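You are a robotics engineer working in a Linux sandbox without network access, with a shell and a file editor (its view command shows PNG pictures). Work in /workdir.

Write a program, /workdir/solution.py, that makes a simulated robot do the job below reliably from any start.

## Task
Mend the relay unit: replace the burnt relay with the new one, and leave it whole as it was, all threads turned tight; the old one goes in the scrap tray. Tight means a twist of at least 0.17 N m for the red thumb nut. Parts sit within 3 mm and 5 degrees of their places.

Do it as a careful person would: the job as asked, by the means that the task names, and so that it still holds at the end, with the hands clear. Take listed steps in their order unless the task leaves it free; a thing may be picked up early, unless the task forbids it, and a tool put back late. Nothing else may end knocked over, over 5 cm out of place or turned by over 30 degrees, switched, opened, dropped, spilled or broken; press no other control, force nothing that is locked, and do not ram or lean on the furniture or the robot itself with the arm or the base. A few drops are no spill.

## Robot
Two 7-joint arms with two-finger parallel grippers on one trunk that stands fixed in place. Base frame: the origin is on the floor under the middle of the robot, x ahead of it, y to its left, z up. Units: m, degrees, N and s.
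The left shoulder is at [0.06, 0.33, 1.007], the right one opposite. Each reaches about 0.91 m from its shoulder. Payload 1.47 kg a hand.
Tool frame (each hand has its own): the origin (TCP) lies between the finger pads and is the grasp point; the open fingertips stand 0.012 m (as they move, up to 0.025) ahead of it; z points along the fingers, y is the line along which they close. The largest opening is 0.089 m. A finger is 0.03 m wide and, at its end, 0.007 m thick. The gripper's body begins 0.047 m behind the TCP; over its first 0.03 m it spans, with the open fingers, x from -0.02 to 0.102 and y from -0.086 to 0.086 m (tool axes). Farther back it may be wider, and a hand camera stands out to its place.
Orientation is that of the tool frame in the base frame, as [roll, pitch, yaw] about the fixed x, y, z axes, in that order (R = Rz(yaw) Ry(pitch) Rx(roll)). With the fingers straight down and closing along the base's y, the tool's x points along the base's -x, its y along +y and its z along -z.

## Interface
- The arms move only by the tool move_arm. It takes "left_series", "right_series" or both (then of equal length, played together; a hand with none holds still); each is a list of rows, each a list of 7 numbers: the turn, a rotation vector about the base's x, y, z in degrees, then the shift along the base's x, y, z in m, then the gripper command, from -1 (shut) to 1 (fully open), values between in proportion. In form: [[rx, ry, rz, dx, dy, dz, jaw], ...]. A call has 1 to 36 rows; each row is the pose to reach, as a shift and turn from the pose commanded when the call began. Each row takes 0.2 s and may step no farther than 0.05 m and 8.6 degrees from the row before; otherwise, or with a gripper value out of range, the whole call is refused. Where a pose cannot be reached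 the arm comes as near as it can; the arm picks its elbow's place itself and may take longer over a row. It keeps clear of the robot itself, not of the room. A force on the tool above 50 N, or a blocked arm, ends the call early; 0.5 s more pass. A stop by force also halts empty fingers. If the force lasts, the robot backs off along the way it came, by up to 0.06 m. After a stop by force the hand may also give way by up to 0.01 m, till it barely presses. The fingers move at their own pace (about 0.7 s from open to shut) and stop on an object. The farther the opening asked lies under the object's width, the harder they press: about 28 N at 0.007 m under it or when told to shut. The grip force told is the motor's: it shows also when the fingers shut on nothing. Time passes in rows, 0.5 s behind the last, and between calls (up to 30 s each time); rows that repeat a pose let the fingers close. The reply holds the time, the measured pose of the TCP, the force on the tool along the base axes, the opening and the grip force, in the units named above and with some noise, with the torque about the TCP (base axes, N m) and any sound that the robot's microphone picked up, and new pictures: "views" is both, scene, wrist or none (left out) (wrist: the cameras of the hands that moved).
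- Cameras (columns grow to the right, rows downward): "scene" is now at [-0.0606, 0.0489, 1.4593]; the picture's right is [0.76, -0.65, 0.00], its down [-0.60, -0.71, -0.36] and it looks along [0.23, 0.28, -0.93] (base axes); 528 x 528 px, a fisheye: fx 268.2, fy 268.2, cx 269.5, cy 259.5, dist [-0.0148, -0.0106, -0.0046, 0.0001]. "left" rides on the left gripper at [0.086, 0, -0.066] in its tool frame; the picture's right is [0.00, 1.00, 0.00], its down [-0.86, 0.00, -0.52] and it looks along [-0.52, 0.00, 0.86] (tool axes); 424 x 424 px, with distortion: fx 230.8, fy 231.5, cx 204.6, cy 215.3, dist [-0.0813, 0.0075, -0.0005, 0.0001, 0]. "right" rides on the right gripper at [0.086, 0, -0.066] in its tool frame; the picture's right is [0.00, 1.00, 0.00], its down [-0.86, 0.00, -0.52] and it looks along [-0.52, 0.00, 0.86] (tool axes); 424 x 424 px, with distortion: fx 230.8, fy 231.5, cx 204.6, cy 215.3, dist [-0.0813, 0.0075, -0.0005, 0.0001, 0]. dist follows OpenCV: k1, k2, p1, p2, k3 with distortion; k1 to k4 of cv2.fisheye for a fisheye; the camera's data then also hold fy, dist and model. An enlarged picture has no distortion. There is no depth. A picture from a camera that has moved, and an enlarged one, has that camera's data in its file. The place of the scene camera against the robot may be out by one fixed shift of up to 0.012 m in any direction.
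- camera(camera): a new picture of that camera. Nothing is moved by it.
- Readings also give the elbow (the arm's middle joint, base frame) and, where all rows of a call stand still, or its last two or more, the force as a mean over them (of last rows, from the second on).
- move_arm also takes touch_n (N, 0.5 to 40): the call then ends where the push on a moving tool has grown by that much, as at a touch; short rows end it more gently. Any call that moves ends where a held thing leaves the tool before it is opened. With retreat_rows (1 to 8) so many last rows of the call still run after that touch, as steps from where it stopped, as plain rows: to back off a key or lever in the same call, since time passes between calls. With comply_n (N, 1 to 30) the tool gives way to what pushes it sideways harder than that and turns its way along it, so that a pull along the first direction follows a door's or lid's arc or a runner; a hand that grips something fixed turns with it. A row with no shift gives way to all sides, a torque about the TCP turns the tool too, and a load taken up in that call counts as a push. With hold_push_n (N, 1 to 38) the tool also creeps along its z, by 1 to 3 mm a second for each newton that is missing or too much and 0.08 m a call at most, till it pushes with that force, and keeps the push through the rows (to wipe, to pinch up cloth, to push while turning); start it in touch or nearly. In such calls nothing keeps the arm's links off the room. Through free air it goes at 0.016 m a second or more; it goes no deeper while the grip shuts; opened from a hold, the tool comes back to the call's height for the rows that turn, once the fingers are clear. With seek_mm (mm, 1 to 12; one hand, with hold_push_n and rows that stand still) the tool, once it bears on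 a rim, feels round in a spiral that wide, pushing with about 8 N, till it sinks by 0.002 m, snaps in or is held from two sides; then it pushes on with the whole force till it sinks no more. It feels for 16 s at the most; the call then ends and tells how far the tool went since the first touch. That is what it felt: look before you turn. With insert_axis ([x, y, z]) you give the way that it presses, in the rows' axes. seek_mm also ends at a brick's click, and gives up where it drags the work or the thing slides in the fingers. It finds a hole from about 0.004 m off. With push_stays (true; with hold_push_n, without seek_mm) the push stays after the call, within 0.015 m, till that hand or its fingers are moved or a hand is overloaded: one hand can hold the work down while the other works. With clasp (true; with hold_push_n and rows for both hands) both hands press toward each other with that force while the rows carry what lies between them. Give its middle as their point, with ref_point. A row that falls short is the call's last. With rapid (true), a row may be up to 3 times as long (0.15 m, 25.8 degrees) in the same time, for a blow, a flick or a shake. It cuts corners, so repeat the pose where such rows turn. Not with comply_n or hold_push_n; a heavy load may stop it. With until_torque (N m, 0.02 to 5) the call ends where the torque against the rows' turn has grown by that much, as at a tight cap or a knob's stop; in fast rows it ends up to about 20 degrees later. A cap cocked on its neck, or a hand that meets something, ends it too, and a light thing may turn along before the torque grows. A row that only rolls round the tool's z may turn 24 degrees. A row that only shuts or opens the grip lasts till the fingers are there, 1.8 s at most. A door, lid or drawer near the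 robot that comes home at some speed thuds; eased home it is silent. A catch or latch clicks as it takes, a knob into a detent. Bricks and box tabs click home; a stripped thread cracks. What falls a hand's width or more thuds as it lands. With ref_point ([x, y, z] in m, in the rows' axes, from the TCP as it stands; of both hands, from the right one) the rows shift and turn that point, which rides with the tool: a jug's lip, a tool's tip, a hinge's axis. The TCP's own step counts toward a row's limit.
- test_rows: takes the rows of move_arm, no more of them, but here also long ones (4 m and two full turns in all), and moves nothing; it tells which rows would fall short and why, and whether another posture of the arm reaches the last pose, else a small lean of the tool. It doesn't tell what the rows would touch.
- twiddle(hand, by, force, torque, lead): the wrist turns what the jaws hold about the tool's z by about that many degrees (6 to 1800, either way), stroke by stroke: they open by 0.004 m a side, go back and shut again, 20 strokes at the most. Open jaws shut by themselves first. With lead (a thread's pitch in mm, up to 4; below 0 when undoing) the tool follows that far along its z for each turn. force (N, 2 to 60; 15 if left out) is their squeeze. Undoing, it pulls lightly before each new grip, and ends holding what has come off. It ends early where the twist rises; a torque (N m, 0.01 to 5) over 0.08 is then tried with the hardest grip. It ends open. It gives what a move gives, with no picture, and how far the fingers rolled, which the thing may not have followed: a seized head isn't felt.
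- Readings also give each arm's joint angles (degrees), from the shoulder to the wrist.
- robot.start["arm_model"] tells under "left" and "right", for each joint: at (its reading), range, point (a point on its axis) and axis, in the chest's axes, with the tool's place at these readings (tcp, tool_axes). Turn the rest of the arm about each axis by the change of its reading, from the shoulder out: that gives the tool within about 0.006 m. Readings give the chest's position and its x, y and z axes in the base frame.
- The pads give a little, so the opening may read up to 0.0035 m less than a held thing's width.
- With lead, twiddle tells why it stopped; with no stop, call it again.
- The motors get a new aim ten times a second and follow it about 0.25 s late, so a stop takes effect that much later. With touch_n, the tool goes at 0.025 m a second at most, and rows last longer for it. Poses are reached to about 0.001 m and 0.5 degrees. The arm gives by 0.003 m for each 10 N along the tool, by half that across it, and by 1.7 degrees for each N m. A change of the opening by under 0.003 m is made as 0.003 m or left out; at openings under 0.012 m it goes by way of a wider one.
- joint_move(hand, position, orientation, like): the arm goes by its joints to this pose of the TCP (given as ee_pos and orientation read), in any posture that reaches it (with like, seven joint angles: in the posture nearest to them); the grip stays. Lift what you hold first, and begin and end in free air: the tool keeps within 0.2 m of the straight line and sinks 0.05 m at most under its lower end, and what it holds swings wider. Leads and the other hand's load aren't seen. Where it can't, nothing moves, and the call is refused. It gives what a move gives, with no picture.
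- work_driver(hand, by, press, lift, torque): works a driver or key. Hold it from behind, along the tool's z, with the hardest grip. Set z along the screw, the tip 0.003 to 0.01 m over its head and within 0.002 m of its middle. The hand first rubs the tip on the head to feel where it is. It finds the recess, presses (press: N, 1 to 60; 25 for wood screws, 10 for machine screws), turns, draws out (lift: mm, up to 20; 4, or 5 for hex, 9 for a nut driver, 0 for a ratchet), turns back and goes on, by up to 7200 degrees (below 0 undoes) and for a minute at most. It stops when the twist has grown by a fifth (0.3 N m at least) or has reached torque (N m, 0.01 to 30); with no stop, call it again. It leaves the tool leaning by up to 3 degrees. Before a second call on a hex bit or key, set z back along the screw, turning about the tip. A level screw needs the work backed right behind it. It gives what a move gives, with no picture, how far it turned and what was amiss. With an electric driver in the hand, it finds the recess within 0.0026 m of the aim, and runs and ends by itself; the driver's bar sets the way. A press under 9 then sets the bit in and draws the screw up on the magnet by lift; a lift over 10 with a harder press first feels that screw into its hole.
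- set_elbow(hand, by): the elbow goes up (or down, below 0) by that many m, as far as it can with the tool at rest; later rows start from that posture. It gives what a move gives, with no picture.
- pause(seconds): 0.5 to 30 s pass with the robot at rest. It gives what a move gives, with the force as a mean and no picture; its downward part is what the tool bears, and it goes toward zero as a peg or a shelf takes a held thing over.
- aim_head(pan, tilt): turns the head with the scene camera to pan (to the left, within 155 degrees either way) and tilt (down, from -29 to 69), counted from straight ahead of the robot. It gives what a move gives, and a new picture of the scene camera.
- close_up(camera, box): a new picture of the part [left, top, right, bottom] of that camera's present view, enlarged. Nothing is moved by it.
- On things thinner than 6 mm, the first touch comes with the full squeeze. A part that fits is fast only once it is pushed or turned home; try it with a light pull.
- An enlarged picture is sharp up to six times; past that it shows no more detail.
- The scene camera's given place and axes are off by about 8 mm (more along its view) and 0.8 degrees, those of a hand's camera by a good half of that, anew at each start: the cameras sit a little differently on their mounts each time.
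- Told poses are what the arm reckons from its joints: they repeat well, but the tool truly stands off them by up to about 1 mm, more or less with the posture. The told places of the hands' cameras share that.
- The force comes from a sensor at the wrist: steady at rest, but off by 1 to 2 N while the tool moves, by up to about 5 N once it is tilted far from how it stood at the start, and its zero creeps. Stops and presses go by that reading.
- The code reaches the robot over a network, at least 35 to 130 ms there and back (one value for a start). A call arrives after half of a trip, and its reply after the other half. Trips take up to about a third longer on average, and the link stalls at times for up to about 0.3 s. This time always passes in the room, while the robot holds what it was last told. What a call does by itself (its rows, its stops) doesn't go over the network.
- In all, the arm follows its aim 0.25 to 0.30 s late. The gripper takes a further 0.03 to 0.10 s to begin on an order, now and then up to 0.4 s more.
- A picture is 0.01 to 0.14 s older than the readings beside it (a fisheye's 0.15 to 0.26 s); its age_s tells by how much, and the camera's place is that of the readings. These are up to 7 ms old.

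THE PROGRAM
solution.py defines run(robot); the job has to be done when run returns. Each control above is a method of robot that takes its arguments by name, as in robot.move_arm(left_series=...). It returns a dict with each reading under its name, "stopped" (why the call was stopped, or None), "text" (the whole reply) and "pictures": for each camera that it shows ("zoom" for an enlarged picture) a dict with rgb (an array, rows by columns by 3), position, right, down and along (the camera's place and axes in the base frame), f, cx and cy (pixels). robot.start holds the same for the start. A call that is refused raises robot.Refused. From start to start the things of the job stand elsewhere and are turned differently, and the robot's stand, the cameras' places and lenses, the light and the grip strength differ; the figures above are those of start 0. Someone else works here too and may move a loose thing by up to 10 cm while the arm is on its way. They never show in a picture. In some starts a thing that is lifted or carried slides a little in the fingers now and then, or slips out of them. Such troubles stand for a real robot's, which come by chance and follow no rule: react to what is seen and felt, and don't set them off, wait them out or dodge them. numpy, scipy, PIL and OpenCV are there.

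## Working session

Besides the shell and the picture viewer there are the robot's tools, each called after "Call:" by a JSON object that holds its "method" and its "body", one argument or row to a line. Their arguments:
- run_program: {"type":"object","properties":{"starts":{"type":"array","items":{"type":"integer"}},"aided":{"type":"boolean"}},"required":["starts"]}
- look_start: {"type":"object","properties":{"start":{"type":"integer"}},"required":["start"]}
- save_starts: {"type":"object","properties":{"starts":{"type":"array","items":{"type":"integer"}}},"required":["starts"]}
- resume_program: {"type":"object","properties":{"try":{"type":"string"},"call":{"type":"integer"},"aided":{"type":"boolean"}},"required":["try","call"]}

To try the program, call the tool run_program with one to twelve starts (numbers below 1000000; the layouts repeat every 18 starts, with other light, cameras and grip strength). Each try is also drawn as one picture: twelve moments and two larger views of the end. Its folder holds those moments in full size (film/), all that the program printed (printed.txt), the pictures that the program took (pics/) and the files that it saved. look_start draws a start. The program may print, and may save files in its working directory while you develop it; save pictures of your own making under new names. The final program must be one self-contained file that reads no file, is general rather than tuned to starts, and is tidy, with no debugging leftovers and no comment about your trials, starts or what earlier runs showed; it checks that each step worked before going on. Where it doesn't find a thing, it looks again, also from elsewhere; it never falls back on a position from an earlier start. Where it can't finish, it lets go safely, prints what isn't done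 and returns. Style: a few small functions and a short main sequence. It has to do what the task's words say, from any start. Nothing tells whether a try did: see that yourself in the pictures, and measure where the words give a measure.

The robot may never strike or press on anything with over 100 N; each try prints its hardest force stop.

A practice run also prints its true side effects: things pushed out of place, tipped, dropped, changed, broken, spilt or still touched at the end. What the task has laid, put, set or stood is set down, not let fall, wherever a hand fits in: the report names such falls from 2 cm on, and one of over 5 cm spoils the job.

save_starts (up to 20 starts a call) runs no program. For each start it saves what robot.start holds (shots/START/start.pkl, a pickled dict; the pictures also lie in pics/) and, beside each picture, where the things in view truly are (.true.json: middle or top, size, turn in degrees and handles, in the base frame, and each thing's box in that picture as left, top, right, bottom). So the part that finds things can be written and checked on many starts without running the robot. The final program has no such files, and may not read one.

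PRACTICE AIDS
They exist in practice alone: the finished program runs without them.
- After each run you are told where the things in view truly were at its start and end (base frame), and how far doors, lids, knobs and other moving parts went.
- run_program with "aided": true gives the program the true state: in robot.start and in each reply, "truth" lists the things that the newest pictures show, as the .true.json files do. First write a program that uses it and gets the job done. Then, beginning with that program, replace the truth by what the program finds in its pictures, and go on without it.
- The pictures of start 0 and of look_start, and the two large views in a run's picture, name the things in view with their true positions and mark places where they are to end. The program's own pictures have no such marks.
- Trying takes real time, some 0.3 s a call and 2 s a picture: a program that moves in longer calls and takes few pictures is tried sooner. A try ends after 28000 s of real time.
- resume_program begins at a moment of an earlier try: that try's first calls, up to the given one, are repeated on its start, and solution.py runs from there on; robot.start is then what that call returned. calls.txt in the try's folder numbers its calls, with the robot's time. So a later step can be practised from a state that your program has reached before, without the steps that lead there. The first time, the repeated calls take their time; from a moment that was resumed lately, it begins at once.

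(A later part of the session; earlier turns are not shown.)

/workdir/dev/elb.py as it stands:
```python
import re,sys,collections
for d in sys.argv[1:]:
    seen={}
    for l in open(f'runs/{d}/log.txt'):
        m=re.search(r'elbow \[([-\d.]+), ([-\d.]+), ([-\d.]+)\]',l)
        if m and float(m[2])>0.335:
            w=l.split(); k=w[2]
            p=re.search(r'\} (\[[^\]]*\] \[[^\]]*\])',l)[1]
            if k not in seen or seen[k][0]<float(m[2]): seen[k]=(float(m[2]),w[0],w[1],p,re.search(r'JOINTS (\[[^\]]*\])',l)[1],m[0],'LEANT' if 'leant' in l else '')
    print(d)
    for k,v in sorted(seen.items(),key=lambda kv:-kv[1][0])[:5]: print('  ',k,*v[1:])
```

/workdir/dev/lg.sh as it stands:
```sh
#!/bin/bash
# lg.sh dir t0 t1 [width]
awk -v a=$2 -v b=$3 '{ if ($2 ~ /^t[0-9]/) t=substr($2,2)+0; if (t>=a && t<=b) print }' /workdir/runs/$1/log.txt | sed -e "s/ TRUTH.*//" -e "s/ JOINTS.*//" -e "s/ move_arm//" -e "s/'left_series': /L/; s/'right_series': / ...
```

Call:
{"method": "run_program", "body": {
  "starts": [21,23,26,27,29,33,35,28,30,36,52,38],
  "aided": true
}}

```text
start 21: the program ran to its end; ended at 1376 s after 433 calls; force stops 0; side effects: none; picture: runs/012_start21/film.png
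truly, at the start (base frame, m): clear relay cover middle [0.6, 0.15, 0.783], turned -90.0 degrees; relay middle [0.6, 0.192, 0.782], turned -90.0 degrees; relay middle [0.472, 0.165, 0.754], turned 90.0 degrees; relay middle [0.6, 0.108, 0.782], turned -90.0 degrees; red thumb nut middle [0.6, 0.217, 0.814], turned -90.0 degrees; red thumb nut middle [0.6, 0.083, 0.814], turned -90.0 degrees; burnt relay middle [0.6, 0.15, 0.782], turned -90.0 degrees; switcher scrap top [0.541, 0.373, 0.744], turned -72.0 degrees; scrap tray middle [0.541, 0.373, 0.751], turned -72.0 degrees
truly, at the end (base frame, m): clear relay cover middle [0.6, 0.15, 0.783], turned -90.0 degrees; relay middle [0.6, 0.192, 0.782], turned -90.0 degrees; relay middle [0.6, 0.15, 0.782], turned -90.0 degrees; relay middle [0.6, 0.108, 0.782], turned -90.0 degrees; red thumb nut middle [0.6, 0.217, 0.814], turned -43.0 degrees; red thumb nut middle [0.6, 0.083, 0.814], turned -49.0 degrees; burnt relay middle [0.542, 0.374, 0.762], turned -90.0 degrees; switcher scrap top [0.541, 0.373, 0.744], turned -72.0 degrees; scrap tray middle [0.541, 0.373, 0.751], turned -72.0 degrees; relay unit leaflet middle [0.816, 0.139, 0.873], turned -80.0 degrees; wing nut middle [0.702, -0.27, 0.784], turned -90.0 degrees; steel parts dish middle [0.72, -0.27, 0.781], turned -90.0 degrees; nut middle [0.738, -0.25, 0.778], turned -80.0 degrees; nut middle [0.74, -0.29, 0.778], turned -50.0 degrees
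t1370.2 The relay unit is mended.
t1376.2 calls 432 cpu 13 elbow y 0.343

start 23: the program ran to its end; ended at 1425 s after 458 calls; force stops 0; side effects: none; picture: runs/012_start23/film.png
truly, at the start (base frame, m): clear relay cover middle [0.55, 0.1, 0.783], turned -90.0 degrees; relay middle [0.55, 0.142, 0.782], turned -90.0 degrees; relay middle [0.533, -0.056, 0.754], turned 43.0 degrees; relay middle [0.55, 0.058, 0.782], turned -90.0 degrees; red thumb nut middle [0.55, 0.167, 0.814], turned -90.0 degrees; red thumb nut middle [0.55, 0.033, 0.814], turned -90.0 degrees; burnt relay middle [0.55, 0.1, 0.782], turned -90.0 degrees; switcher scrap top [0.39, 0.091, 0.744], turned -15.0 degrees; scrap tray middle [0.39, 0.091, 0.751], turned -15.0 degrees
truly, at the end (base frame, m): clear relay cover middle [0.55, 0.1, 0.783], turned -90.0 degrees; relay middle [0.55, 0.142, 0.782], turned -90.0 degrees; relay middle [0.55, 0.1, 0.782], turned -90.0 degrees; relay middle [0.55, 0.058, 0.782], turned -90.0 degrees; red thumb nut middle [0.55, 0.167, 0.814], turned -35.0 degrees; red thumb nut middle [0.55, 0.033, 0.814], turned -78.0 degrees; burnt relay middle [0.39, 0.092, 0.762], turned -90.0 degrees; switcher scrap top [0.39, 0.091, 0.744], turned -15.0 degrees; relay unit leaflet middle [0.788, 0.179, 0.873], turned -84.0 degrees; wing nut middle [0.652, -0.32, 0.784], turned -90.0 degrees; steel parts dish middle [0.67, -0.32, 0.781], turned -90.0 degrees; nut middle [0.688, -0.3, 0.778], turned -80.0 degrees; scrap tray middle [0.39, 0.091, 0.751], turned -15.0 degrees; nut middle [0.69, -0.34, 0.778], turned -50.0 degrees
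truly, parts that move: top left desk drawer slides from 0 (shut) to 330 (open) mm: 0 at the start, 0 to 0 on the way, 0 at the end
t810.8 the cover slipped out of the fingers; looking again
t1418.2 The relay unit is mended.
t1424.8 calls 457 cpu 15 elbow y 0.36

start 26: the program ran to its end; ended at 1355 s after 433 calls; force stops 0; side effects: none; picture: runs/012_start26/film.png
truly, at the start (base frame, m): clear relay cover middle [0.6, 0.1, 0.783], turned -90.0 degrees; relay middle [0.6, 0.142, 0.782], turned -90.0 degrees; relay middle [0.754, -0.109, 0.754], turned -71.0 degrees; relay middle [0.6, 0.058, 0.782], turned -90.0 degrees; red thumb nut middle [0.6, 0.167, 0.814], turned -90.0 degrees; red thumb nut middle [0.6, 0.033, 0.814], turned -90.0 degrees; burnt relay middle [0.6, 0.1, 0.782], turned -90.0 degrees; switcher scrap top [0.578, 0.278, 0.744], turned -115.0 degrees; scrap tray middle [0.578, 0.278, 0.751], turned -115.0 degrees; wing nut middle [0.702, -0.32, 0.784], turned -90.0 degrees; nut middle [0.738, -0.3, 0.778], turned -80.0 degrees; steel parts dish middle [0.72, -0.32, 0.781], turned -90.0 degrees; nut middle [0.74, -0.34, 0.778], turned -50.0 degrees
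truly, at the end (base frame, m): clear relay cover middle [0.6, 0.1, 0.783], turned -90.0 degrees; relay middle [0.6, 0.142, 0.782], turned -90.0 degrees; relay middle [0.6, 0.1, 0.782], turned -90.0 degrees; relay middle [0.6, 0.058, 0.782], turned -90.0 degrees; red thumb nut middle [0.6, 0.167, 0.814], turned -77.0 degrees; red thumb nut middle [0.6, 0.033, 0.814], turned -104.0 degrees; burnt relay middle [0.577, 0.279, 0.762], turned -90.0 degrees; switcher scrap top [0.578, 0.278, 0.744], turned -115.0 degrees; scrap tray middle [0.578, 0.278, 0.751], turned -115.0 degrees; relay unit leaflet middle [0.834, 0.23, 0.873], turned -85.0 degrees; wing nut middle [0.702, -0.32, 0.784], turned -90.0 degrees; steel parts dish middle [0.72, -0.32, 0.781], turned -90.0 degrees; nut middle [0.738, -0.3, 0.778], turned -80.0 degrees
truly, parts that move: feet drawer slides from 0 (shut) to 125 (open) mm: 0 at the start, 0 to 0 on the way, 0 at the end; nuts drawer slides from 0 (shut) to 125 (open) mm: 0 at the start, 0 to 0 on the way, 0 at the end
t1349.1 The relay unit is mended.
t1354.8 calls 432 cpu 13 elbow y 0.3632

start 27: the program ran to its end; ended at 1573 s after 530 calls; force stops 0; side effects: none; picture: runs/012_start27/film.png
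truly, at the start (base frame, m): clear relay cover middle [0.65, 0.1, 0.783], turned -90.0 degrees; relay middle [0.65, 0.142, 0.782], turned -90.0 degrees; relay middle [0.696, -0.029, 0.754], turned -169.0 degrees; relay middle [0.65, 0.058, 0.782], turned -90.0 degrees; red thumb nut middle [0.65, 0.167, 0.814], turned -90.0 degrees; red thumb nut middle [0.65, 0.033, 0.814], turned -90.0 degrees; burnt relay middle [0.65, 0.1, 0.782], turned -90.0 degrees; switcher scrap top [0.658, 0.286, 0.744], turned -165.0 degrees; scrap tray middle [0.658, 0.286, 0.751], turned -165.0 degrees
truly, at the end (base frame, m): clear relay cover middle [0.651, 0.1, 0.783], turned -90.0 degrees; relay middle [0.65, 0.142, 0.782], turned -90.0 degrees; relay middle [0.65, 0.1, 0.782], turned -90.0 degrees; relay middle [0.65, 0.058, 0.782], turned -90.0 degrees; red thumb nut middle [0.65, 0.167, 0.814], turned -43.0 degrees; red thumb nut middle [0.65, 0.033, 0.814], turned -78.0 degrees; burnt relay middle [0.66, 0.287, 0.762], turned -90.0 degrees; switcher scrap top [0.658, 0.286, 0.744], turned -165.0 degrees; scrap tray middle [0.658, 0.286, 0.751], turned -165.0 degrees
truly, parts that move: top left desk drawer slides from 0 (shut) to 330 (open) mm: 0 at the start, 0 to 0 on the way, 0 at the end
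t763.0 the new relay does not hold; looking again
t866.1 the new relay does not hold; looking again
t1567.7 The relay unit is mended.
t1573.1 calls 529 cpu 19 elbow y 0.3599

start 29: the program ran to its end; ended at 1468 s after 486 calls; force stops 0; side effects: none; picture: runs/012_start29/film.png
truly, at the start (base frame, m): clear relay cover middle [0.65, 0.2, 0.783], turned -90.0 degrees; relay middle [0.65, 0.242, 0.782], turned -90.0 degrees; relay middle [0.739, 0.189, 0.754], turned -160.0 degrees; relay middle [0.65, 0.158, 0.782], turned -90.0 degrees; red thumb nut middle [0.65, 0.267, 0.814], turned -90.0 degrees; red thumb nut middle [0.65, 0.133, 0.814], turned -90.0 degrees; burnt relay middle [0.65, 0.2, 0.782], turned -90.0 degrees; switcher scrap top [0.608, 0.428, 0.744], turned -87.0 degrees; scrap tray middle [0.608, 0.428, 0.751], turned -87.0 degrees; wing nut middle [0.752, -0.22, 0.784], turned -90.0 degrees
truly, at the end (base frame, m): clear relay cover middle [0.651, 0.2, 0.783], turned -90.0 degrees; relay middle [0.65, 0.242, 0.782], turned -90.0 degrees; relay middle [0.65, 0.2, 0.782], turned -90.0 degrees; relay middle [0.65, 0.158, 0.782], turned -90.0 degrees; red thumb nut middle [0.65, 0.267, 0.814], turned -45.0 degrees; red thumb nut middle [0.65, 0.133, 0.814], turned -152.0 degrees; burnt relay middle [0.61, 0.429, 0.762], turned -90.0 degrees; switcher scrap top [0.608, 0.428, 0.744], turned -87.0 degrees; scrap tray middle [0.608, 0.428, 0.751], turned -87.0 degrees
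truly, parts that move: top left desk drawer slides from 0 (shut) to 330 (open) mm: 0 at the start, 0 to 0 on the way, 0 at the end
t1461.8 The relay unit is mended.
t1467.5 calls 485 cpu 16 elbow y 0.363

start 33: the program ran to its end; ended at 1366 s after 429 calls; force stops 0; side effects: none; picture: runs/012_start33/film.png
truly, at the start (base frame, m): clear relay cover middle [0.65, 0.2, 0.783], turned -90.0 degrees; relay middle [0.65, 0.242, 0.782], turned -90.0 degrees; relay middle [0.517, 0.296, 0.754], turned -112.0 degrees; relay middle [0.65, 0.158, 0.782], turned -90.0 degrees; red thumb nut middle [0.65, 0.267, 0.814], turned -90.0 degrees; red thumb nut middle [0.65, 0.133, 0.814], turned -90.0 degrees; burnt relay middle [0.65, 0.2, 0.782], turned -90.0 degrees; switcher scrap top [0.702, 0.439, 0.744], turned -97.0 degrees; scrap tray middle [0.702, 0.439, 0.751], turned -97.0 degrees; wing nut middle [0.752, -0.22, 0.784], turned -90.0 degrees
truly, at the end (base frame, m): clear relay cover middle [0.65, 0.2, 0.783], turned -90.0 degrees; relay middle [0.65, 0.242, 0.782], turned -90.0 degrees; relay middle [0.65, 0.2, 0.782], turned -90.0 degrees; relay middle [0.65, 0.158, 0.782], turned -90.0 degrees; red thumb nut middle [0.65, 0.267, 0.814], turned -53.0 degrees; red thumb nut middle [0.65, 0.133, 0.814], turned -80.0 degrees; burnt relay middle [0.703, 0.439, 0.762], turned -90.0 degrees; switcher scrap top [0.702, 0.439, 0.744], turned -97.0 degrees; scrap tray middle [0.702, 0.439, 0.751], turned -97.0 degrees
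truly, parts that move: top left desk drawer slides from 0 (shut) to 330 (open) mm: 0 at the start, 0 to 0 on the way, 0 at the end
t1359.5 The relay unit is mended.
t1365.5 calls 428 cpu 12 elbow y 0.374

start 35: the program ran to its end; ended at 1366 s after 442 calls; force stops 0; side effects: none; picture: runs/012_start35/film.png
truly, at the start (base frame, m): clear relay cover middle [0.55, 0.1, 0.783], turned -90.0 degrees; relay middle [0.55, 0.142, 0.782], turned -90.0 degrees; relay middle [0.55, -0.132, 0.754], turned -173.0 degrees; relay middle [0.55, 0.058, 0.782], turned -90.0 degrees; red thumb nut middle [0.55, 0.167, 0.814], turned -90.0 degrees; red thumb nut middle [0.55, 0.033, 0.814], turned -90.0 degrees; burnt relay middle [0.55, 0.1, 0.782], turned -90.0 degrees; switcher scrap top [0.552, 0.326, 0.744], turned -114.0 degrees; wing nut middle [0.652, -0.32, 0.784], turned -90.0 degrees; nut middle [0.688, -0.3, 0.778], turned -80.0 degrees; steel parts dish middle [0.67, -0.32, 0.781], turned -90.0 degrees; nut middle [0.69, -0.34, 0.778], turned -50.0 degrees; scrap tray middle [0.552, 0.326, 0.751], turned -114.0 degrees
truly, at the end (base frame, m): clear relay cover middle [0.55, 0.1, 0.783], turned -90.0 degrees; relay middle [0.55, 0.142, 0.782], turned -90.0 degrees; relay middle [0.55, 0.1, 0.782], turned -90.0 degrees; relay middle [0.55, 0.058, 0.782], turned -90.0 degrees; red thumb nut middle [0.55, 0.167, 0.814], turned -43.0 degrees; red thumb nut middle [0.55, 0.033, 0.814], turned -96.0 degrees; burnt relay middle [0.555, 0.326, 0.762], turned -90.0 degrees; switcher scrap top [0.553, 0.326, 0.744], turned -114.0 degrees; scrap tray middle [0.553, 0.326, 0.751], turned -114.0 degrees; wing nut middle [0.652, -0.32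, 0.784], turned -90.0 degrees; relay unit leaflet middle [0.83, 0.217, 0.873], turned -102.0 degrees; steel parts dish middle [0.67, -0.32, 0.781], turned -90.0 degrees; nut middle [0.688, -0.3, 0.778], turned -80.0 degrees; nut middle [0.69, -0.34, 0.778], turned -50.0 degrees
truly, parts that move: top left desk drawer slides from 0 (shut) to 330 (open) mm: 0 at the start, 0 to 0 on the way, 0 at the end
t58.8 the new relay is no longer where it was; looking again
t1360.1 The relay unit is mended.
t1365.9 calls 441 cpu 14 elbow y 0.361

start 28: the program ran to its end; ended at 1389 s after 432 calls; force stops 0; side effects: none; picture: runs/012_start28/film.png
truly, at the start (base frame, m): clear relay cover middle [0.55, 0.1, 0.783], turned -90.0 degrees; relay middle [0.55, 0.142, 0.782], turned -90.0 degrees; relay middle [0.467, -0.082, 0.754], turned 146.0 degrees; relay middle [0.55, 0.058, 0.782], turned -90.0 degrees; red thumb nut middle [0.55, 0.167, 0.814], turned -90.0 degrees; red thumb nut middle [0.55, 0.033, 0.814], turned -90.0 degrees; burnt relay middle [0.55, 0.1, 0.782], turned -90.0 degrees; switcher scrap top [0.519, 0.304, 0.744], turned -1.0 degrees; scrap tray middle [0.519, 0.304, 0.751], turned -1.0 degrees; wing nut middle [0.652, -0.32, 0.784], turned -90.0 degrees; nut middle [0.688, -0.3, 0.778], turned -80.0 degrees; steel parts dish middle [0.67, -0.32, 0.781], turned -90.0 degrees; relay unit leaflet middle [0.747, 0.115, 0.873], turned -107.0 degrees
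truly, at the end (base frame, m): clear relay cover middle [0.551, 0.1, 0.783], turned -90.0 degrees; relay middle [0.55, 0.142, 0.782], turned -90.0 degrees; relay middle [0.55, 0.1, 0.782], turned -89.0 degrees; relay middle [0.55, 0.058, 0.782], turned -90.0 degrees; red thumb nut middle [0.55, 0.167, 0.814], turned -35.0 degrees; red thumb nut middle [0.55, 0.033, 0.814], turned -73.0 degrees; burnt relay middle [0.521, 0.304, 0.762], turned -90.0 degrees; switcher scrap top [0.519, 0.304, 0.744], turned -1.0 degrees; scrap tray middle [0.519, 0.304, 0.751], turned -1.0 degrees; relay unit leaflet middle [0.747, 0.115, 0.873], turned -107.0 degrees; wing nut middle [0.652, -0.32, 0.784], turned -90.0 degrees; steel parts dish middle [0.67, -0.32, 0.781], turned -90.0 degrees; nut middle [0.688, -0.3, 0.778], turned -80.0 degrees; nut middle [0.69, -0.34, 0.778], turned -50.0 degrees
truly, parts that move: top left desk drawer slides from 0 (shut) to 330 (open) mm: 0 at the start, 0 to 0 on the way, 0 at the end
t1382.5 The relay unit is mended.
t1389.3 calls 431 cpu 15 elbow y 0.3441

start 30: the program ran to its end; ended at 1403 s after 457 calls; force stops 0; side effects: none; picture: runs/012_start30/film.png
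truly, at the start (base frame, m): clear relay cover middle [0.65, 0.1, 0.783], turned -90.0 degrees; relay middle [0.65, 0.142, 0.782], turned -90.0 degrees; relay middle [0.563, 0.118, 0.754], turned 119.0 degrees; relay middle [0.65, 0.058, 0.782], turned -90.0 degrees; red thumb nut middle [0.65, 0.167, 0.814], turned -90.0 degrees; red thumb nut middle [0.65, 0.033, 0.814], turned -90.0 degrees; burnt relay middle [0.65, 0.1, 0.782], turned -90.0 degrees; switcher scrap top [0.662, 0.283, 0.744], turned 13.0 degrees; scrap tray middle [0.662, 0.283, 0.751], turned 13.0 degrees
truly, at the end (base frame, m): clear relay cover middle [0.65, 0.1, 0.783], turned -90.0 degrees; relay middle [0.65, 0.142, 0.782], turned -90.0 degrees; relay middle [0.65, 0.1, 0.782], turned -90.0 degrees; relay middle [0.65, 0.058, 0.782], turned -90.0 degrees; red thumb nut middle [0.65, 0.167, 0.814], turned -73.0 degrees; red thumb nut middle [0.65, 0.033, 0.814], turned -80.0 degrees; burnt relay middle [0.663, 0.284, 0.762], turned -90.0 degrees; switcher scrap top [0.662, 0.283, 0.744], turned 13.0 degrees; scrap tray middle [0.662, 0.283, 0.751], turned 13.0 degrees
t73.0 the new relay slipped out of the fingers; looking again
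t103.2 the fingers met something over the new relay; looking again
t133.7 the fingers met something over the new relay; looking again
t1398.0 The relay unit is mended.
t1403.4 calls 456 cpu 14 elbow y 0.327

start 36: the program ran to its end; ended at 1345 s after 428 calls; force stops 0; side effects: none; picture: runs/012_start36/film.png
truly, at the start (base frame, m): clear relay cover middle [0.6, 0.15, 0.783], turned -90.0 degrees; relay middle [0.6, 0.192, 0.782], turned -90.0 degrees; relay middle [0.448, 0.162, 0.754], turned 144.0 degrees; relay middle [0.6, 0.108, 0.782], turned -90.0 degrees; red thumb nut middle [0.6, 0.217, 0.814], turned -90.0 degrees; red thumb nut middle [0.6, 0.083, 0.814], turned -90.0 degrees; burnt relay middle [0.6, 0.15, 0.782], turned -90.0 degrees; switcher scrap top [0.502, 0.334, 0.744], turned -55.0 degrees; scrap tray middle [0.502, 0.334, 0.751], turned -55.0 degrees
truly, at the end (base frame, m): clear relay cover middle [0.601, 0.15, 0.783], turned -90.0 degrees; relay middle [0.6, 0.192, 0.782], turned -90.0 degrees; relay middle [0.599, 0.15, 0.782], turned -90.0 degrees; relay middle [0.6, 0.108, 0.782], turned -90.0 degrees; red thumb nut middle [0.6, 0.217, 0.814], turned -73.0 degrees; red thumb nut middle [0.6, 0.083, 0.814], turned -89.0 degrees; burnt relay middle [0.504, 0.335, 0.762], turned -90.0 degrees; switcher scrap top [0.502, 0.334, 0.744], turned -55.0 degrees; scrap tray middle [0.502, 0.334, 0.751], turned -55.0 degrees; wing nut middle [0.702, -0.27, 0.784], turned -90.0 degrees; steel parts dish middle [0.72, -0.27, 0.781], turned -90.0 degrees; nut middle [0.738, -0.25, 0.778], turned -80.0 degrees; nut middle [0.74, -0.29, 0.778], turned -50.0 degrees; relay unit leaflet middle [0.871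, 0.153, 0.873], turned -74.0 degrees
truly, parts that move: top left desk drawer slides from 0 (shut) to 330 (open) mm: 0 at the start, 0 to 0 on the way, 0 at the end
t1338.8 The relay unit is mended.
t1344.5 calls 427 cpu 13 elbow y 0.3351

start 52: the program ran to its end; ended at 1380 s after 442 calls; force stops 0; side effects: none; picture: runs/012_start52/film.png
truly, at the start (base frame, m): clear relay cover middle [0.6, 0.2, 0.783], turned -90.0 degrees; relay middle [0.6, 0.242, 0.782], turned -90.0 degrees; relay middle [0.539, 0.021, 0.754], turned -104.0 degrees; relay middle [0.6, 0.158, 0.782], turned -90.0 degrees; red thumb nut middle [0.6, 0.267, 0.814], turned -90.0 degrees; red thumb nut middle [0.6, 0.133, 0.814], turned -90.0 degrees; burnt relay middle [0.6, 0.2, 0.782], turned -90.0 degrees; switcher scrap top [0.62, 0.425, 0.744], turned -83.0 degrees; scrap tray middle [0.62, 0.425, 0.751], turned -83.0 degrees; wing nut middle [0.702, -0.22, 0.784], turned -90.0 degrees; nut middle [0.738, -0.2, 0.778], turned -80.0 degrees; steel parts dish middle [0.72, -0.22, 0.781], turned -90.0 degrees; relay unit leaflet middle [0.804, 0.288, 0.873], turned -91.0 degrees; nut middle [0.74, -0.24, 0.778], turned -50.0 degrees
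truly, at the end (base frame, m): clear relay cover middle [0.6, 0.2, 0.783], turned -90.0 degrees; relay middle [0.6, 0.242, 0.782], turned -90.0 degrees; relay middle [0.6, 0.2, 0.781], turned -90.0 degrees; relay middle [0.6, 0.158, 0.782], turned -90.0 degrees; red thumb nut middle [0.6, 0.267, 0.814], turned -44.0 degrees; red thumb nut middle [0.6, 0.133, 0.814], turned -73.0 degrees; burnt relay middle [0.621, 0.427, 0.762], turned -90.0 degrees; switcher scrap top [0.62, 0.425, 0.744], turned -83.0 degrees; scrap tray middle [0.62, 0.425, 0.751], turned -83.0 degrees; relay unit leaflet middle [0.804, 0.288, 0.873], turned -91.0 degrees; wing nut middle [0.702, -0.22, 0.784], turned -90.0 degrees; steel parts dish middle [0.72, -0.22, 0.781], turned -90.0 degrees; nut middle [0.74, -0.24, 0.778], turned -50.0 degrees; parts scale tare button middle [0.664, -0.485, 0.779], slid to -0.0 (shut 0.0, open 0.002)
truly, parts that move: parts scale tare button slides from 0 (shut) to 2 (open) mm: -0 at the start, -0 to -0 on the way, -0 at the end; top left desk drawer slides from 0 (shut) to 330 (open) mm: 0 at the start, 0 to 0 on the way, 0 at the end
t713.6 the new relay is no longer where it was; looking again
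t1373.9 The relay unit is mended.
t1379.7 calls 441 cpu 14 elbow y 0.4269

start 38: the program ran to its end; ended at 1359 s after 431 calls; force stops 0; side effects: none; picture: runs/012_start38/film.png
truly, at the start (base frame, m): clear relay cover middle [0.6, 0.1, 0.783], turned -90.0 degrees; relay middle [0.6, 0.142, 0.782], turned -90.0 degrees; relay middle [0.425, -0.01, 0.754], turned 84.0 degrees; relay middle [0.6, 0.058, 0.782], turned -90.0 degrees; red thumb nut middle [0.6, 0.167, 0.814], turned -90.0 degrees; red thumb nut middle [0.6, 0.033, 0.814], turned -90.0 degrees; burnt relay middle [0.6, 0.1, 0.782], turned -90.0 degrees; switcher scrap top [0.527, 0.306, 0.744], turned -68.0 degrees; scrap tray middle [0.527, 0.306, 0.751], turned -68.0 degrees; wing nut middle [0.702, -0.32, 0.784], turned -90.0 degrees; nut middle [0.738, -0.3, 0.778], turned -80.0 degrees; steel parts dish middle [0.72, -0.32, 0.781], turned -90.0 degrees; nut middle [0.74, -0.34, 0.778], turned -50.0 degrees
truly, at the end (base frame, m): clear relay cover middle [0.6, 0.1, 0.783], turned -90.0 degrees; relay middle [0.6, 0.142, 0.782], turned -90.0 degrees; relay middle [0.6, 0.1, 0.782], turned -90.0 degrees; relay middle [0.6, 0.058, 0.782], turned -90.0 degrees; red thumb nut middle [0.6, 0.167, 0.814], turned -46.0 degrees; red thumb nut middle [0.6, 0.033, 0.814], turned -73.0 degrees; burnt relay middle [0.528, 0.307, 0.762], turned -90.0 degrees; switcher scrap top [0.527, 0.306, 0.744], turned -68.0 degrees; scrap tray middle [0.527, 0.306, 0.751], turned -68.0 degrees; wing nut middle [0.702, -0.32, 0.784], turned -90.0 degrees; steel parts dish middle [0.72, -0.32, 0.781], turned -90.0 degrees; nut middle [0.738, -0.3, 0.778], turned -80.0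 degrees
t1353.2 The relay unit is mended.
t1359.2 calls 430 cpu 13 elbow y 0.3649
```

```bash
cd /workdir; python3 dev/elb.py 012_start52 012_start23 012_start26 012_start38 012_start35 | cut -c1-190; dev/lg.sh 012_start27 735 765 260 | tail -12;  dev/lg.sh 012_start27 840 870 260 | tail -12; dev/lg.sh 012_start27 935 965 260 | tail -12; grep -l leant runs/012*/log.txt
```

```text
012_start52
   travel<inspect<scrap_old_relay 202 t693.8 [0.6215, 0.4601, 0.8851] [90, 0, 0] [-12, 25, -1, 98, 1, 57, -104] elbow [0.2261, 0.3672, 1.251] 
   feel<put<scrap_old_relay 186 t660.3 [0.6209, 0.4277, 0.7859] [90, 0, 0] [-10, 32, 0, 104, 0, 44, -100] elbow [0.258, 0.3641, 1.2269] 
   jaws<release<put<scrap_old_relay 187 t661.3 [0.6209, 0.4277, 0.7859] [90, 0, 0] [-10, 32, 0, 104, 0, 44, -100] elbow [0.258, 0.3641, 1.2269] 
   travel<put<scrap_old_relay 183 t656.3 [0.6211, 0.428, 0.8154] [90, 0, 0] [-10, 29, 0, 103, 0, 47, -100] elbow [0.2459, 0.3621, 1.237] 
   release<put<scrap_old_relay 188 t662.4 [0.6215, 0.4277, 0.8212] [90, 0, 0] [-10, 29, 0, 103, 0, 48, -100] elbow [0.245, 0.362, 1.2379] 
012_start23
012_start26
012_start38
012_start35
226 t735.5 feel<take<pick<bring {L3,touch_n: 30} [0.5015,0.0502,0.7894] [76,0,0] gap 0.0281 F[-0.2,0.5,-1.4]
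227 t739.3 travel<bring<plug_in_new_relay {L16} [0.6503,0.1003,0.8513] [90,0,0] gap 0.0281 F[-0.4,-0.4,-0.9]
228 t740.1 bring<plug_in_new_relay {L1} [0.6505,0.1001,0.8517] [90,0,0] gap 0.0281 F[-0.4,-0.1,-1.1]
      # bring new relay -> 0.8047
229 t742.4 feel<seat<plug_in_new_relay {L8,touch_n: 3} [0.6511,0.1006,0.8208] [90,0,0] gap 0.0281 F[-0.2,0.0,-1.0]
230 t744.8 feel<seat<plug_in_new_relay {L25,touch_n: 2.5} [0.6502,0.1003,0.814] [90,0,0] gap 0.0281 F[-0.5,-0.1,-1.0] || stopped in row 9 touch
231 t754.3 seat<plug_in_new_relay {L5,hold_push_n: 8,seek_mm: 4} [0.6487,0.1004,0.8089] [90,0,-2] gap 0.0281 F[1.4,0.2,-1.6] || the left tool went since the first touch: [-0.0014,0.0001,-0.0028] | stopped in row 5: it sank and bears again,or is held from two s
      # seat  -> True
232 t758.9 feel<plug_in_new_relay {L20,touch_n: 25} [0.6491,0.1004,0.8045] [90,0,-2] gap 0.0281 F[-9.5,4.6,20.8] || heard: snap
233 t763.0 feel<plug_in_new_relay {L17,touch_n: 8} [0.6491,0.1004,0.8045] [90,0,-2] gap 0.0281 F[-1.5,1.1,6.0]
      # PRINT the new relay does not hold; looking again
234 t764.3 feel<let_go {L4,touch_n: 8} [0.6489,0.1004,0.8046] [90,0,-2] gap 0.0281 F[0.3,-0.3,-1.0] || stopped in row 4 touch
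277 t841.3 feel<seat<plug_in_new_relay {L8,touch_n: 3} [0.6509,0.0999,0.8207] [90,0,0] gap 0.0281 F[-0.3,-0.3,-1.3]
278 t843.5 feel<seat<plug_in_new_relay {L25,touch_n: 2.5} [0.6508,0.0997,0.8148] [90,0,0] gap 0.0281 F[-0.5,0.2,-0.8] || stopped in row 8 touch
279 t857.8 seat<plug_in_new_relay {L5,hold_push_n: 8,seek_mm: 4} [0.6496,0.1006,0.8068] [90,0,0] gap 0.0281 F[0.2,-0.8,-0.4] || the left tool went since the first touch: [-0.0011,0.0007,-0.0079] | stopped in row 5: it sank and bears again,or is held from two s
      # seat  -> True
280 t862.0 feel<plug_in_new_relay {L18,touch_n: 25} [0.6501,0.1002,0.8046] [90,0,0] gap 0.0281 F[-10.8,4.1,20.2] || heard: snap
281 t866.1 feel<plug_in_new_relay {L17,touch_n: 8} [0.6501,0.1002,0.8046] [90,0,0] gap 0.0281 F[-3.4,0.9,6.5]
      # PRINT the new relay does not hold; looking again
282 t867.5 feel<let_go {L4,touch_n: 8} [0.6499,0.1004,0.8047] [90,0,0] gap 0.0281 F[0.1,-0.7,-1.4] || stopped in row 4 touch
283 t868.5 jaws<release<let_go {L1} [0.6499,0.1004,0.8047] [90,0,0] gap 0.04 F[0.0,-0.4,-1.7]
284 t869.5 release<let_go {L2} [0.6501,0.1001,0.8397] [90,0,0] gap 0.04 F[-0.2,-0.2,-1.7]
324 t943.0 seat<plug_in_new_relay {L5,hold_push_n: 8,seek_mm: 4} [0.651,0.0999,0.8092] [90,0,1] gap 0.0281 F[-0.8,-0.5,-0.9] || the left tool went since the first touch: [0.0003,0.0003,-0.0057] | stopped in row 5: it sank and bears again,or is held from two si
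      # seat  -> True
325 t947.6 feel<plug_in_new_relay {L20,touch_n: 25} [0.6509,0.1,0.8052] [90,0,1] gap 0.0281 F[-0.9,-0.4,-0.5] || heard: snap | stopped in row 20 touch
326 t949.9 feel<plug_in_new_relay {L17,touch_n: 8} [0.6509,0.1,0.8053] [90,0,1] gap 0.0281 F[-1.2,-0.1,-2.5] || stopped in row 9 touch
327 t953.1 feel<plug_in_new_relay {L16,touch_n: 20} [0.651,0.1,0.8052] [90,0,1] gap 0.0281 F[-0.4,-0.5,-1.8] || stopped in row 13 touch
328 t954.5 jaws<release<plug_in_new_relay {L1} [0.651,0.1,0.8052] [90,0,1] gap 0.04 F[0.1,-0.4,-1.3]
329 t955.6 release<plug_in_new_relay {L2} [0.6514,0.1,0.8395] [90,0,1] gap 0.04 F[-0.1,-0.2,-1.2]
330 t957.6 travel<feel_top<plug_in_new_relay {L5} [0.651,0.1002,0.8737] [90,0,0] gap 0.0 F[0.1,-0.4,-1.4]
331 t960.0 feel<feel_top<plug_in_new_relay {L9,touch_n: 2.5} [0.6514,0.0999,0.8469] [90,0,0] gap 0.0 F[0.0,-0.8,-1.6]
```

```bash
cd /workdir; dev/lg.sh 012_start30 55 170 200 | grep -v "travel<\|swing<"; grep "twiddle<put_nut_on twiddle" runs/012_start21/log.txt | sed -e 's/twiddle<put_nut_on twiddle {[^}]*}//' | cut -c1-250 | tail -11
```

```text
31 t57.3 look<inspect<find<make_ready
33 t59.2 look<inspect<find<make_ready
      # best_pose new relay -> (P([0.5665,0.113,0.7541],yaw -60,tip 90),0.7213)
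      # plan_grasp new relay -> G(left,[-2.5,4.3,17.5],[120.0,0.0,0.0],0.036)
35 t62.9 look<pick<move_aside<make_ready
      # fit new relay -> (P([0.5665,0.1126,0.7541],yaw -60,tip 90),0.8702)
37 t66.6 feel<take<pick<move_aside {L7,touch_n: 4} [0.5644,0.117,0.7714] [120,0,0] gap 0.036 F[0.1,0.1,0.3]
38 t67.6 jaws<grip<take<pick {L1} [0.5644,0.1171,0.7715] [120,0,0] gap 0.028 F[0.1,0.3,0.6]
39 t68.8 feel<take<pick<move_aside {L3,touch_n: 30} [0.5635,0.1173,0.7798] [120,0,0] gap 0.028 F[0.1,0.1,-0.4]
      # PRINT the new relay slipped out of the fingers; looking again
41 t74.0 jaws<release<let_go {L1} [0.5055,0.0506,0.7956] [-117,0,0] gap 0.012 F[0.2,0.3,0.3]
42 t75.0 release<let_go {L2} [0.5052,0.0516,0.8302] [-117,0,0] gap 0.012 F[0.2,0.1,0.2]
45 t83.1 look<survey<find<make_ready
49 t89.2 look<inspect<find<make_ready
51 t91.1 look<inspect<find<make_ready
      # best_pose new relay -> (P([0.5161,0.0661,0.7541],yaw 43,tip 90),0.7982)
      # plan_grasp new relay -> G(left,[5.4,5.0,16.9],[223.0,-25.0,0.0],0.046)
53 t98.6 look<pick<tip_up<make_ready
      # fit new relay -> (P([0.5162,0.0655,0.7541],yaw 43,tip 90),0.8712)
55 t103.2 feel<take<pick<tip_up {L12,touch_n: 4} [0.522,0.0698,0.7768] [-137,-25,0] gap 0.0461 F[-1.6,-0.5,1.7] || stopped in row 12 touch
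      # PRINT the fingers met something over the new relay; looking again
56 t104.0 jaws<release<let_go {L1} [0.5218,0.0698,0.7772] [-137,-25,0] gap 0.0461 F[-1.7,-0.5,1.3]
57 t105.0 release<let_go {L2} [0.5221,0.0705,0.8116] [-137,-25,0] gap 0.0461 F[-0.8,-0.5,0.1]
60 t114.1 look<survey<find<make_ready
64 t120.3 look<inspect<find<make_ready
66 t122.2 look<inspect<find<make_ready
      # best_pose new relay -> (P([0.5161,0.0659,0.7541],yaw 43,tip 90),0.7999)
      # plan_grasp new relay -> G(left,[5.4,5.0,16.9],[223.0,-25.0,0.0],0.046)
68 t128.8 look<pick<tip_up<make_ready
      # fit new relay -> (P([0.516,0.0656,0.7541],yaw 43,tip 90),0.8713)
70 t133.7 feel<take<pick<tip_up {L12,touch_n: 4} [0.522,0.0705,0.7766] [-137,-24,0] gap 0.0464 F[-1.2,-0.4,1.6] || stopped in row 12 touch
      # PRINT the fingers met something over the new relay; looking again
71 t134.5 jaws<release<let_go {L1} [0.5212,0.0701,0.7765] [-137,-25,0] gap 0.0464 F[-0.9,-0.6,1.0]
72 t135.4 release<let_go {L2} [0.5219,0.0711,0.8115] [-137,-25,0] gap 0.0464 F[-0.4,-0.2,0.1]
75 t143.8 look<survey<find<make_ready
79 t149.8 look<inspect<find<make_ready
81 t151.7 look<inspect<find<make_ready
      # best_pose new relay -> (P([0.5161,0.0662,0.7541],yaw 43,tip 90),0.8001)
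      # plan_grasp new relay -> G(left,[5.4,5.0,16.9],[223.0,-25.0,0.0],0.046)
83 t158.4 look<pick<tip_up<make_ready
      # fit new relay -> (P([0.5159,0.0656,0.7541],yaw 43,tip 90),0.8628)
85 t163.1 feel<take<pick<tip_up {L12,touch_n: 4} [0.522,0.0708,0.7765] [-137,-24,0] gap 0.0461 F[-0.7,-0.2,1.2] || stopped in row 12 touch
86 t164.2 jaws<grip<take<pick {L1} [0.5209,0.0707,0.7763] [-137,-25,0] gap 0.028 F[-0.8,-0.6,0.6]
87 t165.4 feel<take<pick<tip_up {L3,touch_n: 30} [0.5209,0.0706,0.7842] [-137,-25,0] gap 0.028 F[0.0,-0.5,-0.1]
335 t1088.3  [0.5999, 0.2176, 0.8365] [-84, 0, 0] gap 0.0371 F[0.1, 0.3, -0.2] || fingers rolled: 41.0 | strokes: 2 | stopped: the twist at the wrist rose to the torque asked for JOINTS [24, 25, -13, 107, 8, 49, 103] elbow [0.22, 0.273, 1.2511]
381 t1177.4  [0.6, 0.0834, 0.8393] [75, 0, 0] gap 0.036 F[0.0, 0.3, -0.3] || fingers rolled: 225.0 | strokes: 2 JOINTS [11, 32, 16, 95, -11, 54, -74] elbow [0.2531, 0.2771, 1.2269]
384 t1193.9  [0.5998, 0.0823, 0.8386] [75, 0, 0] gap 0.0371 F[0.1, 0.1, -0.3] || fingers rolled: 225.0 | strokes: 2 JOINTS [8, 33, 21, 95, -14, 54, -72] elbow [0.2581, 0.285, 1.2251]
387 t1210.4  [0.5999, 0.0829, 0.839] [75, 0, 0] gap 0.0381 F[-0.2, 0.1, -0.5] || fingers rolled: 225.0 | strokes: 2 JOINTS [7, 33, 22, 95, -14, 54, -71] elbow [0.2579, 0.2869, 1.2249]
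390 t1227.0  [0.5995, 0.083, 0.8382] [75, 0, 0] gap 0.0376 F[0.2, 0.3, -0.4] || fingers rolled: 225.0 | strokes: 2 JOINTS [6, 33, 22, 96, -15, 54, -71] elbow [0.2582, 0.289, 1.2249]
393 t1243.2  [0.6, 0.0826, 0.8383] [75, 0, 0] gap 0.036 F[-0.1, 0.2, -0.4] || fingers rolled: 225.0 | strokes: 2 JOINTS [6, 34, 23, 95, -15, 54, -71] elbow [0.2599, 0.2891, 1.224]
396 t1259.5  [0.6, 0.0828, 0.8379] [75, 0, 0] gap 0.0376 F[0.2, 0.1, -0.3] || fingers rolled: 225.0 | strokes: 2 JOINTS [6, 34, 23, 95, -15, 54, -71] elbow [0.26, 0.289, 1.2239]
399 t1276.0  [0.5997, 0.0822, 0.8375] [75, 0, 0] gap 0.0381 F[0.0, 0.2, -0.4] || fingers rolled: 225.0 | strokes: 2 JOINTS [6, 34, 23, 95, -15, 54, -70] elbow [0.2603, 0.289, 1.2239]
402 t1292.3  [0.5999, 0.0831, 0.8364] [75, 0, 0] gap 0.0376 F[0.1, 0.2, -0.5] || fingers rolled: 225.0 | strokes: 2 JOINTS [6, 34, 23, 95, -16, 54, -71] elbow [0.26, 0.29, 1.224]
405 t1308.8  [0.6, 0.0828, 0.8361] [75, 0, 0] gap 0.036 F[0.2, 0.2, -0.3] || fingers rolled: 225.0 | strokes: 2 JOINTS [6, 34, 23, 95, -16, 54, -71] elbow [0.26, 0.2899, 1.2231]
408 t1331.2  [0.6, 0.0826, 0.8372] [-86, 0, 0] gap 0.0371 F[0.2, 0.1, -0.3] || fingers rolled: 41.0 | strokes: 2 | stopped: the twist at the wrist rose to the torque asked for JOINTS [35, 32, -13, 96, 8, 53, 114] elbow [0.2301, 0.224, 1.2279]
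```

```bash
cd /workdir; for d in runs/012_* runs/011_*; do echo $d $(grep "# nut_rise" $d/log.txt | awk '{print $4}') "| top" $(grep "# feel_top" $d/log.txt | awk '{print $4}'); done; ls runs/012_start30/film | head -20
```

```text
runs/012_start21 -0.0003 None 0.0002 None None 0.0044 -0.0003 None 0.0046 0.0001 | top 0.0669 0.0669 0.0603 0.0602 0.0520 0.0600 0.0601 0.0669 0.0668
runs/012_start23 -0.0001 None -0.0001 None None 0.0044 -0.0002 None 0.0042 -0.0002 | top 0.0666 0.0670 0.0601 0.0603 0.0520 0.0603 0.0603 0.0603 0.0669 0.0671
runs/012_start26 0.0001 None 0.0001 None None 0.0046 0.0002 None 0.0047 0.0002 | top 0.0670 0.0667 0.0601 0.0601 0.0520 0.0605 0.0605 0.0670 0.0667
runs/012_start27 0.0000 None -0.0001 None None 0.0044 0.0001 None 0.0045 0.0004 | top 0.0666 0.0667 0.0599 0.0599 0.0520 0.0604 0.0603 0.0668 0.0667
runs/012_start28 0.0002 None 0.0002 None None 0.0049 0.0001 None 0.0046 -0.0003 | top 0.0669 0.0671 0.0604 0.0602 0.0520 0.0603 0.0603 0.0672 0.0670
runs/012_start29 0.0001 None -0.0000 None None 0.0047 0.0002 None None 0.0046 0.0003 | top 0.0670 0.0668 0.0602 0.0602 0.0520 0.0601 0.0600 0.0671 0.0668
runs/012_start30 -0.0001 None -0.0002 None None 0.0046 -0.0001 None 0.0043 0.0002 | top 0.0671 0.0670 0.0601 0.0602 0.0520 0.0603 0.0602 0.0670 0.0666
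runs/012_start33 -0.0002 None -0.0002 None None 0.0045 0.0001 None 0.0046 -0.0002 | top 0.0668 0.0670 0.0602 0.0603 0.0520 0.0600 0.0601 0.0670 0.0668
runs/012_start35 0.0003 None 0.0000 None None 0.0045 -0.0001 None 0.0044 0.0003 | top 0.0666 0.0671 0.0604 0.0603 0.0520 0.0603 0.0600 0.0671 0.0670
runs/012_start36 0.0003 None 0.0003 None None 0.0047 0.0001 None 0.0046 0.0006 | top 0.0669 0.0672 0.0601 0.0603 0.0520 0.0612 0.0609 0.0671 0.0672
runs/012_start38 0.0001 None 0.0001 None None 0.0043 0.0004 None 0.0051 0.0002 | top 0.0667 0.0667 0.0601 0.0601 0.0520 0.0603 0.0600 0.0670 0.0669
runs/012_start52 -0.0002 None -0.0001 None None 0.0045 -0.0002 None 0.0046 -0.0000 | top 0.0668 0.0673 0.0603 0.0601 0.0520 0.0602 0.0601 0.0671 0.0670
runs/011_start18 -0.0002 None 0.0006 None None 0.0048 -0.0003 None 0.0047 -0.0000 | top 0.0669 0.0669 0.0603 0.0601 0.0602 0.0670
runs/011_start19 -0.0003 None 0.0002 None None 0.0047 -0.0002 None 0.0044 0.0001 | top 0.0674 0.0669 0.0600 0.0600 0.0599 0.0668
runs/011_start20 -0.0004 None 0.0003 None None 0.0044 -0.0002 None 0.0043 0.0000 | top 0.0693 0.0666 0.0599 0.0595 0.0596 0.0668
runs/011_start22 0.0001 None 0.0001 None None 0.0049 0.0002 None 0.0047 0.0003 | top 0.0664 0.0667 0.0600 0.0599 0.0596 0.0670
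runs/011_start24 0.0001 None -0.0000 None None 0.0050 0.0005 None 0.0046 0.0002 | top 0.0665 0.0671 0.0602 0.0603 0.0602 0.0671
runs/011_start25 -0.0002 None -0.0000 None None 0.0046 -0.0002 None 0.0042 0.0000 | top 0.0668 0.0671 0.0602 0.0604 0.0603 0.0670
runs/011_start28 0.0002 None 0.0002 None | top 0.0669 0.0670 0.0602
runs/011_start30 0.0001 None -0.0001 None | top 0.0670 0.0669 0.0602
runs/011_start31 -0.0001 None -0.0001 None None 0.0044 -0.0001 None 0.0047 -0.0002 | top 0.0672 0.0672 0.0604 0.0601 0.0603 0.0672
runs/011_start32 -0.0002 None -0.0002 None None 0.0048 0.0002 None 0.0046 0.0001 | top 0.0667 0.0669 0.0602 0.0601 0.0598 0.0668
runs/011_start34 0.0002 None 0.0001 None None 0.0046 -0.0003 None 0.0047 0.0000 | top 0.0670 0.0667 0.0603 0.0599 0.0600 0.0671
runs/011_start35 0.0002 None 0.0001 None None 0.0051 0.0009 -0.0000 None 0.0046 -0.0002 | top 0.0666 0.0671 0.0601 0.0599 0.0602 0.0670
00_0s.png
01_22s.png
02_59s.png
03_87s.png
04_118s.png
05_180s.png
06_349s.png
07_621s.png
08_770s.png
09_952s.png
10_1313s.png
11_1403s.png
```

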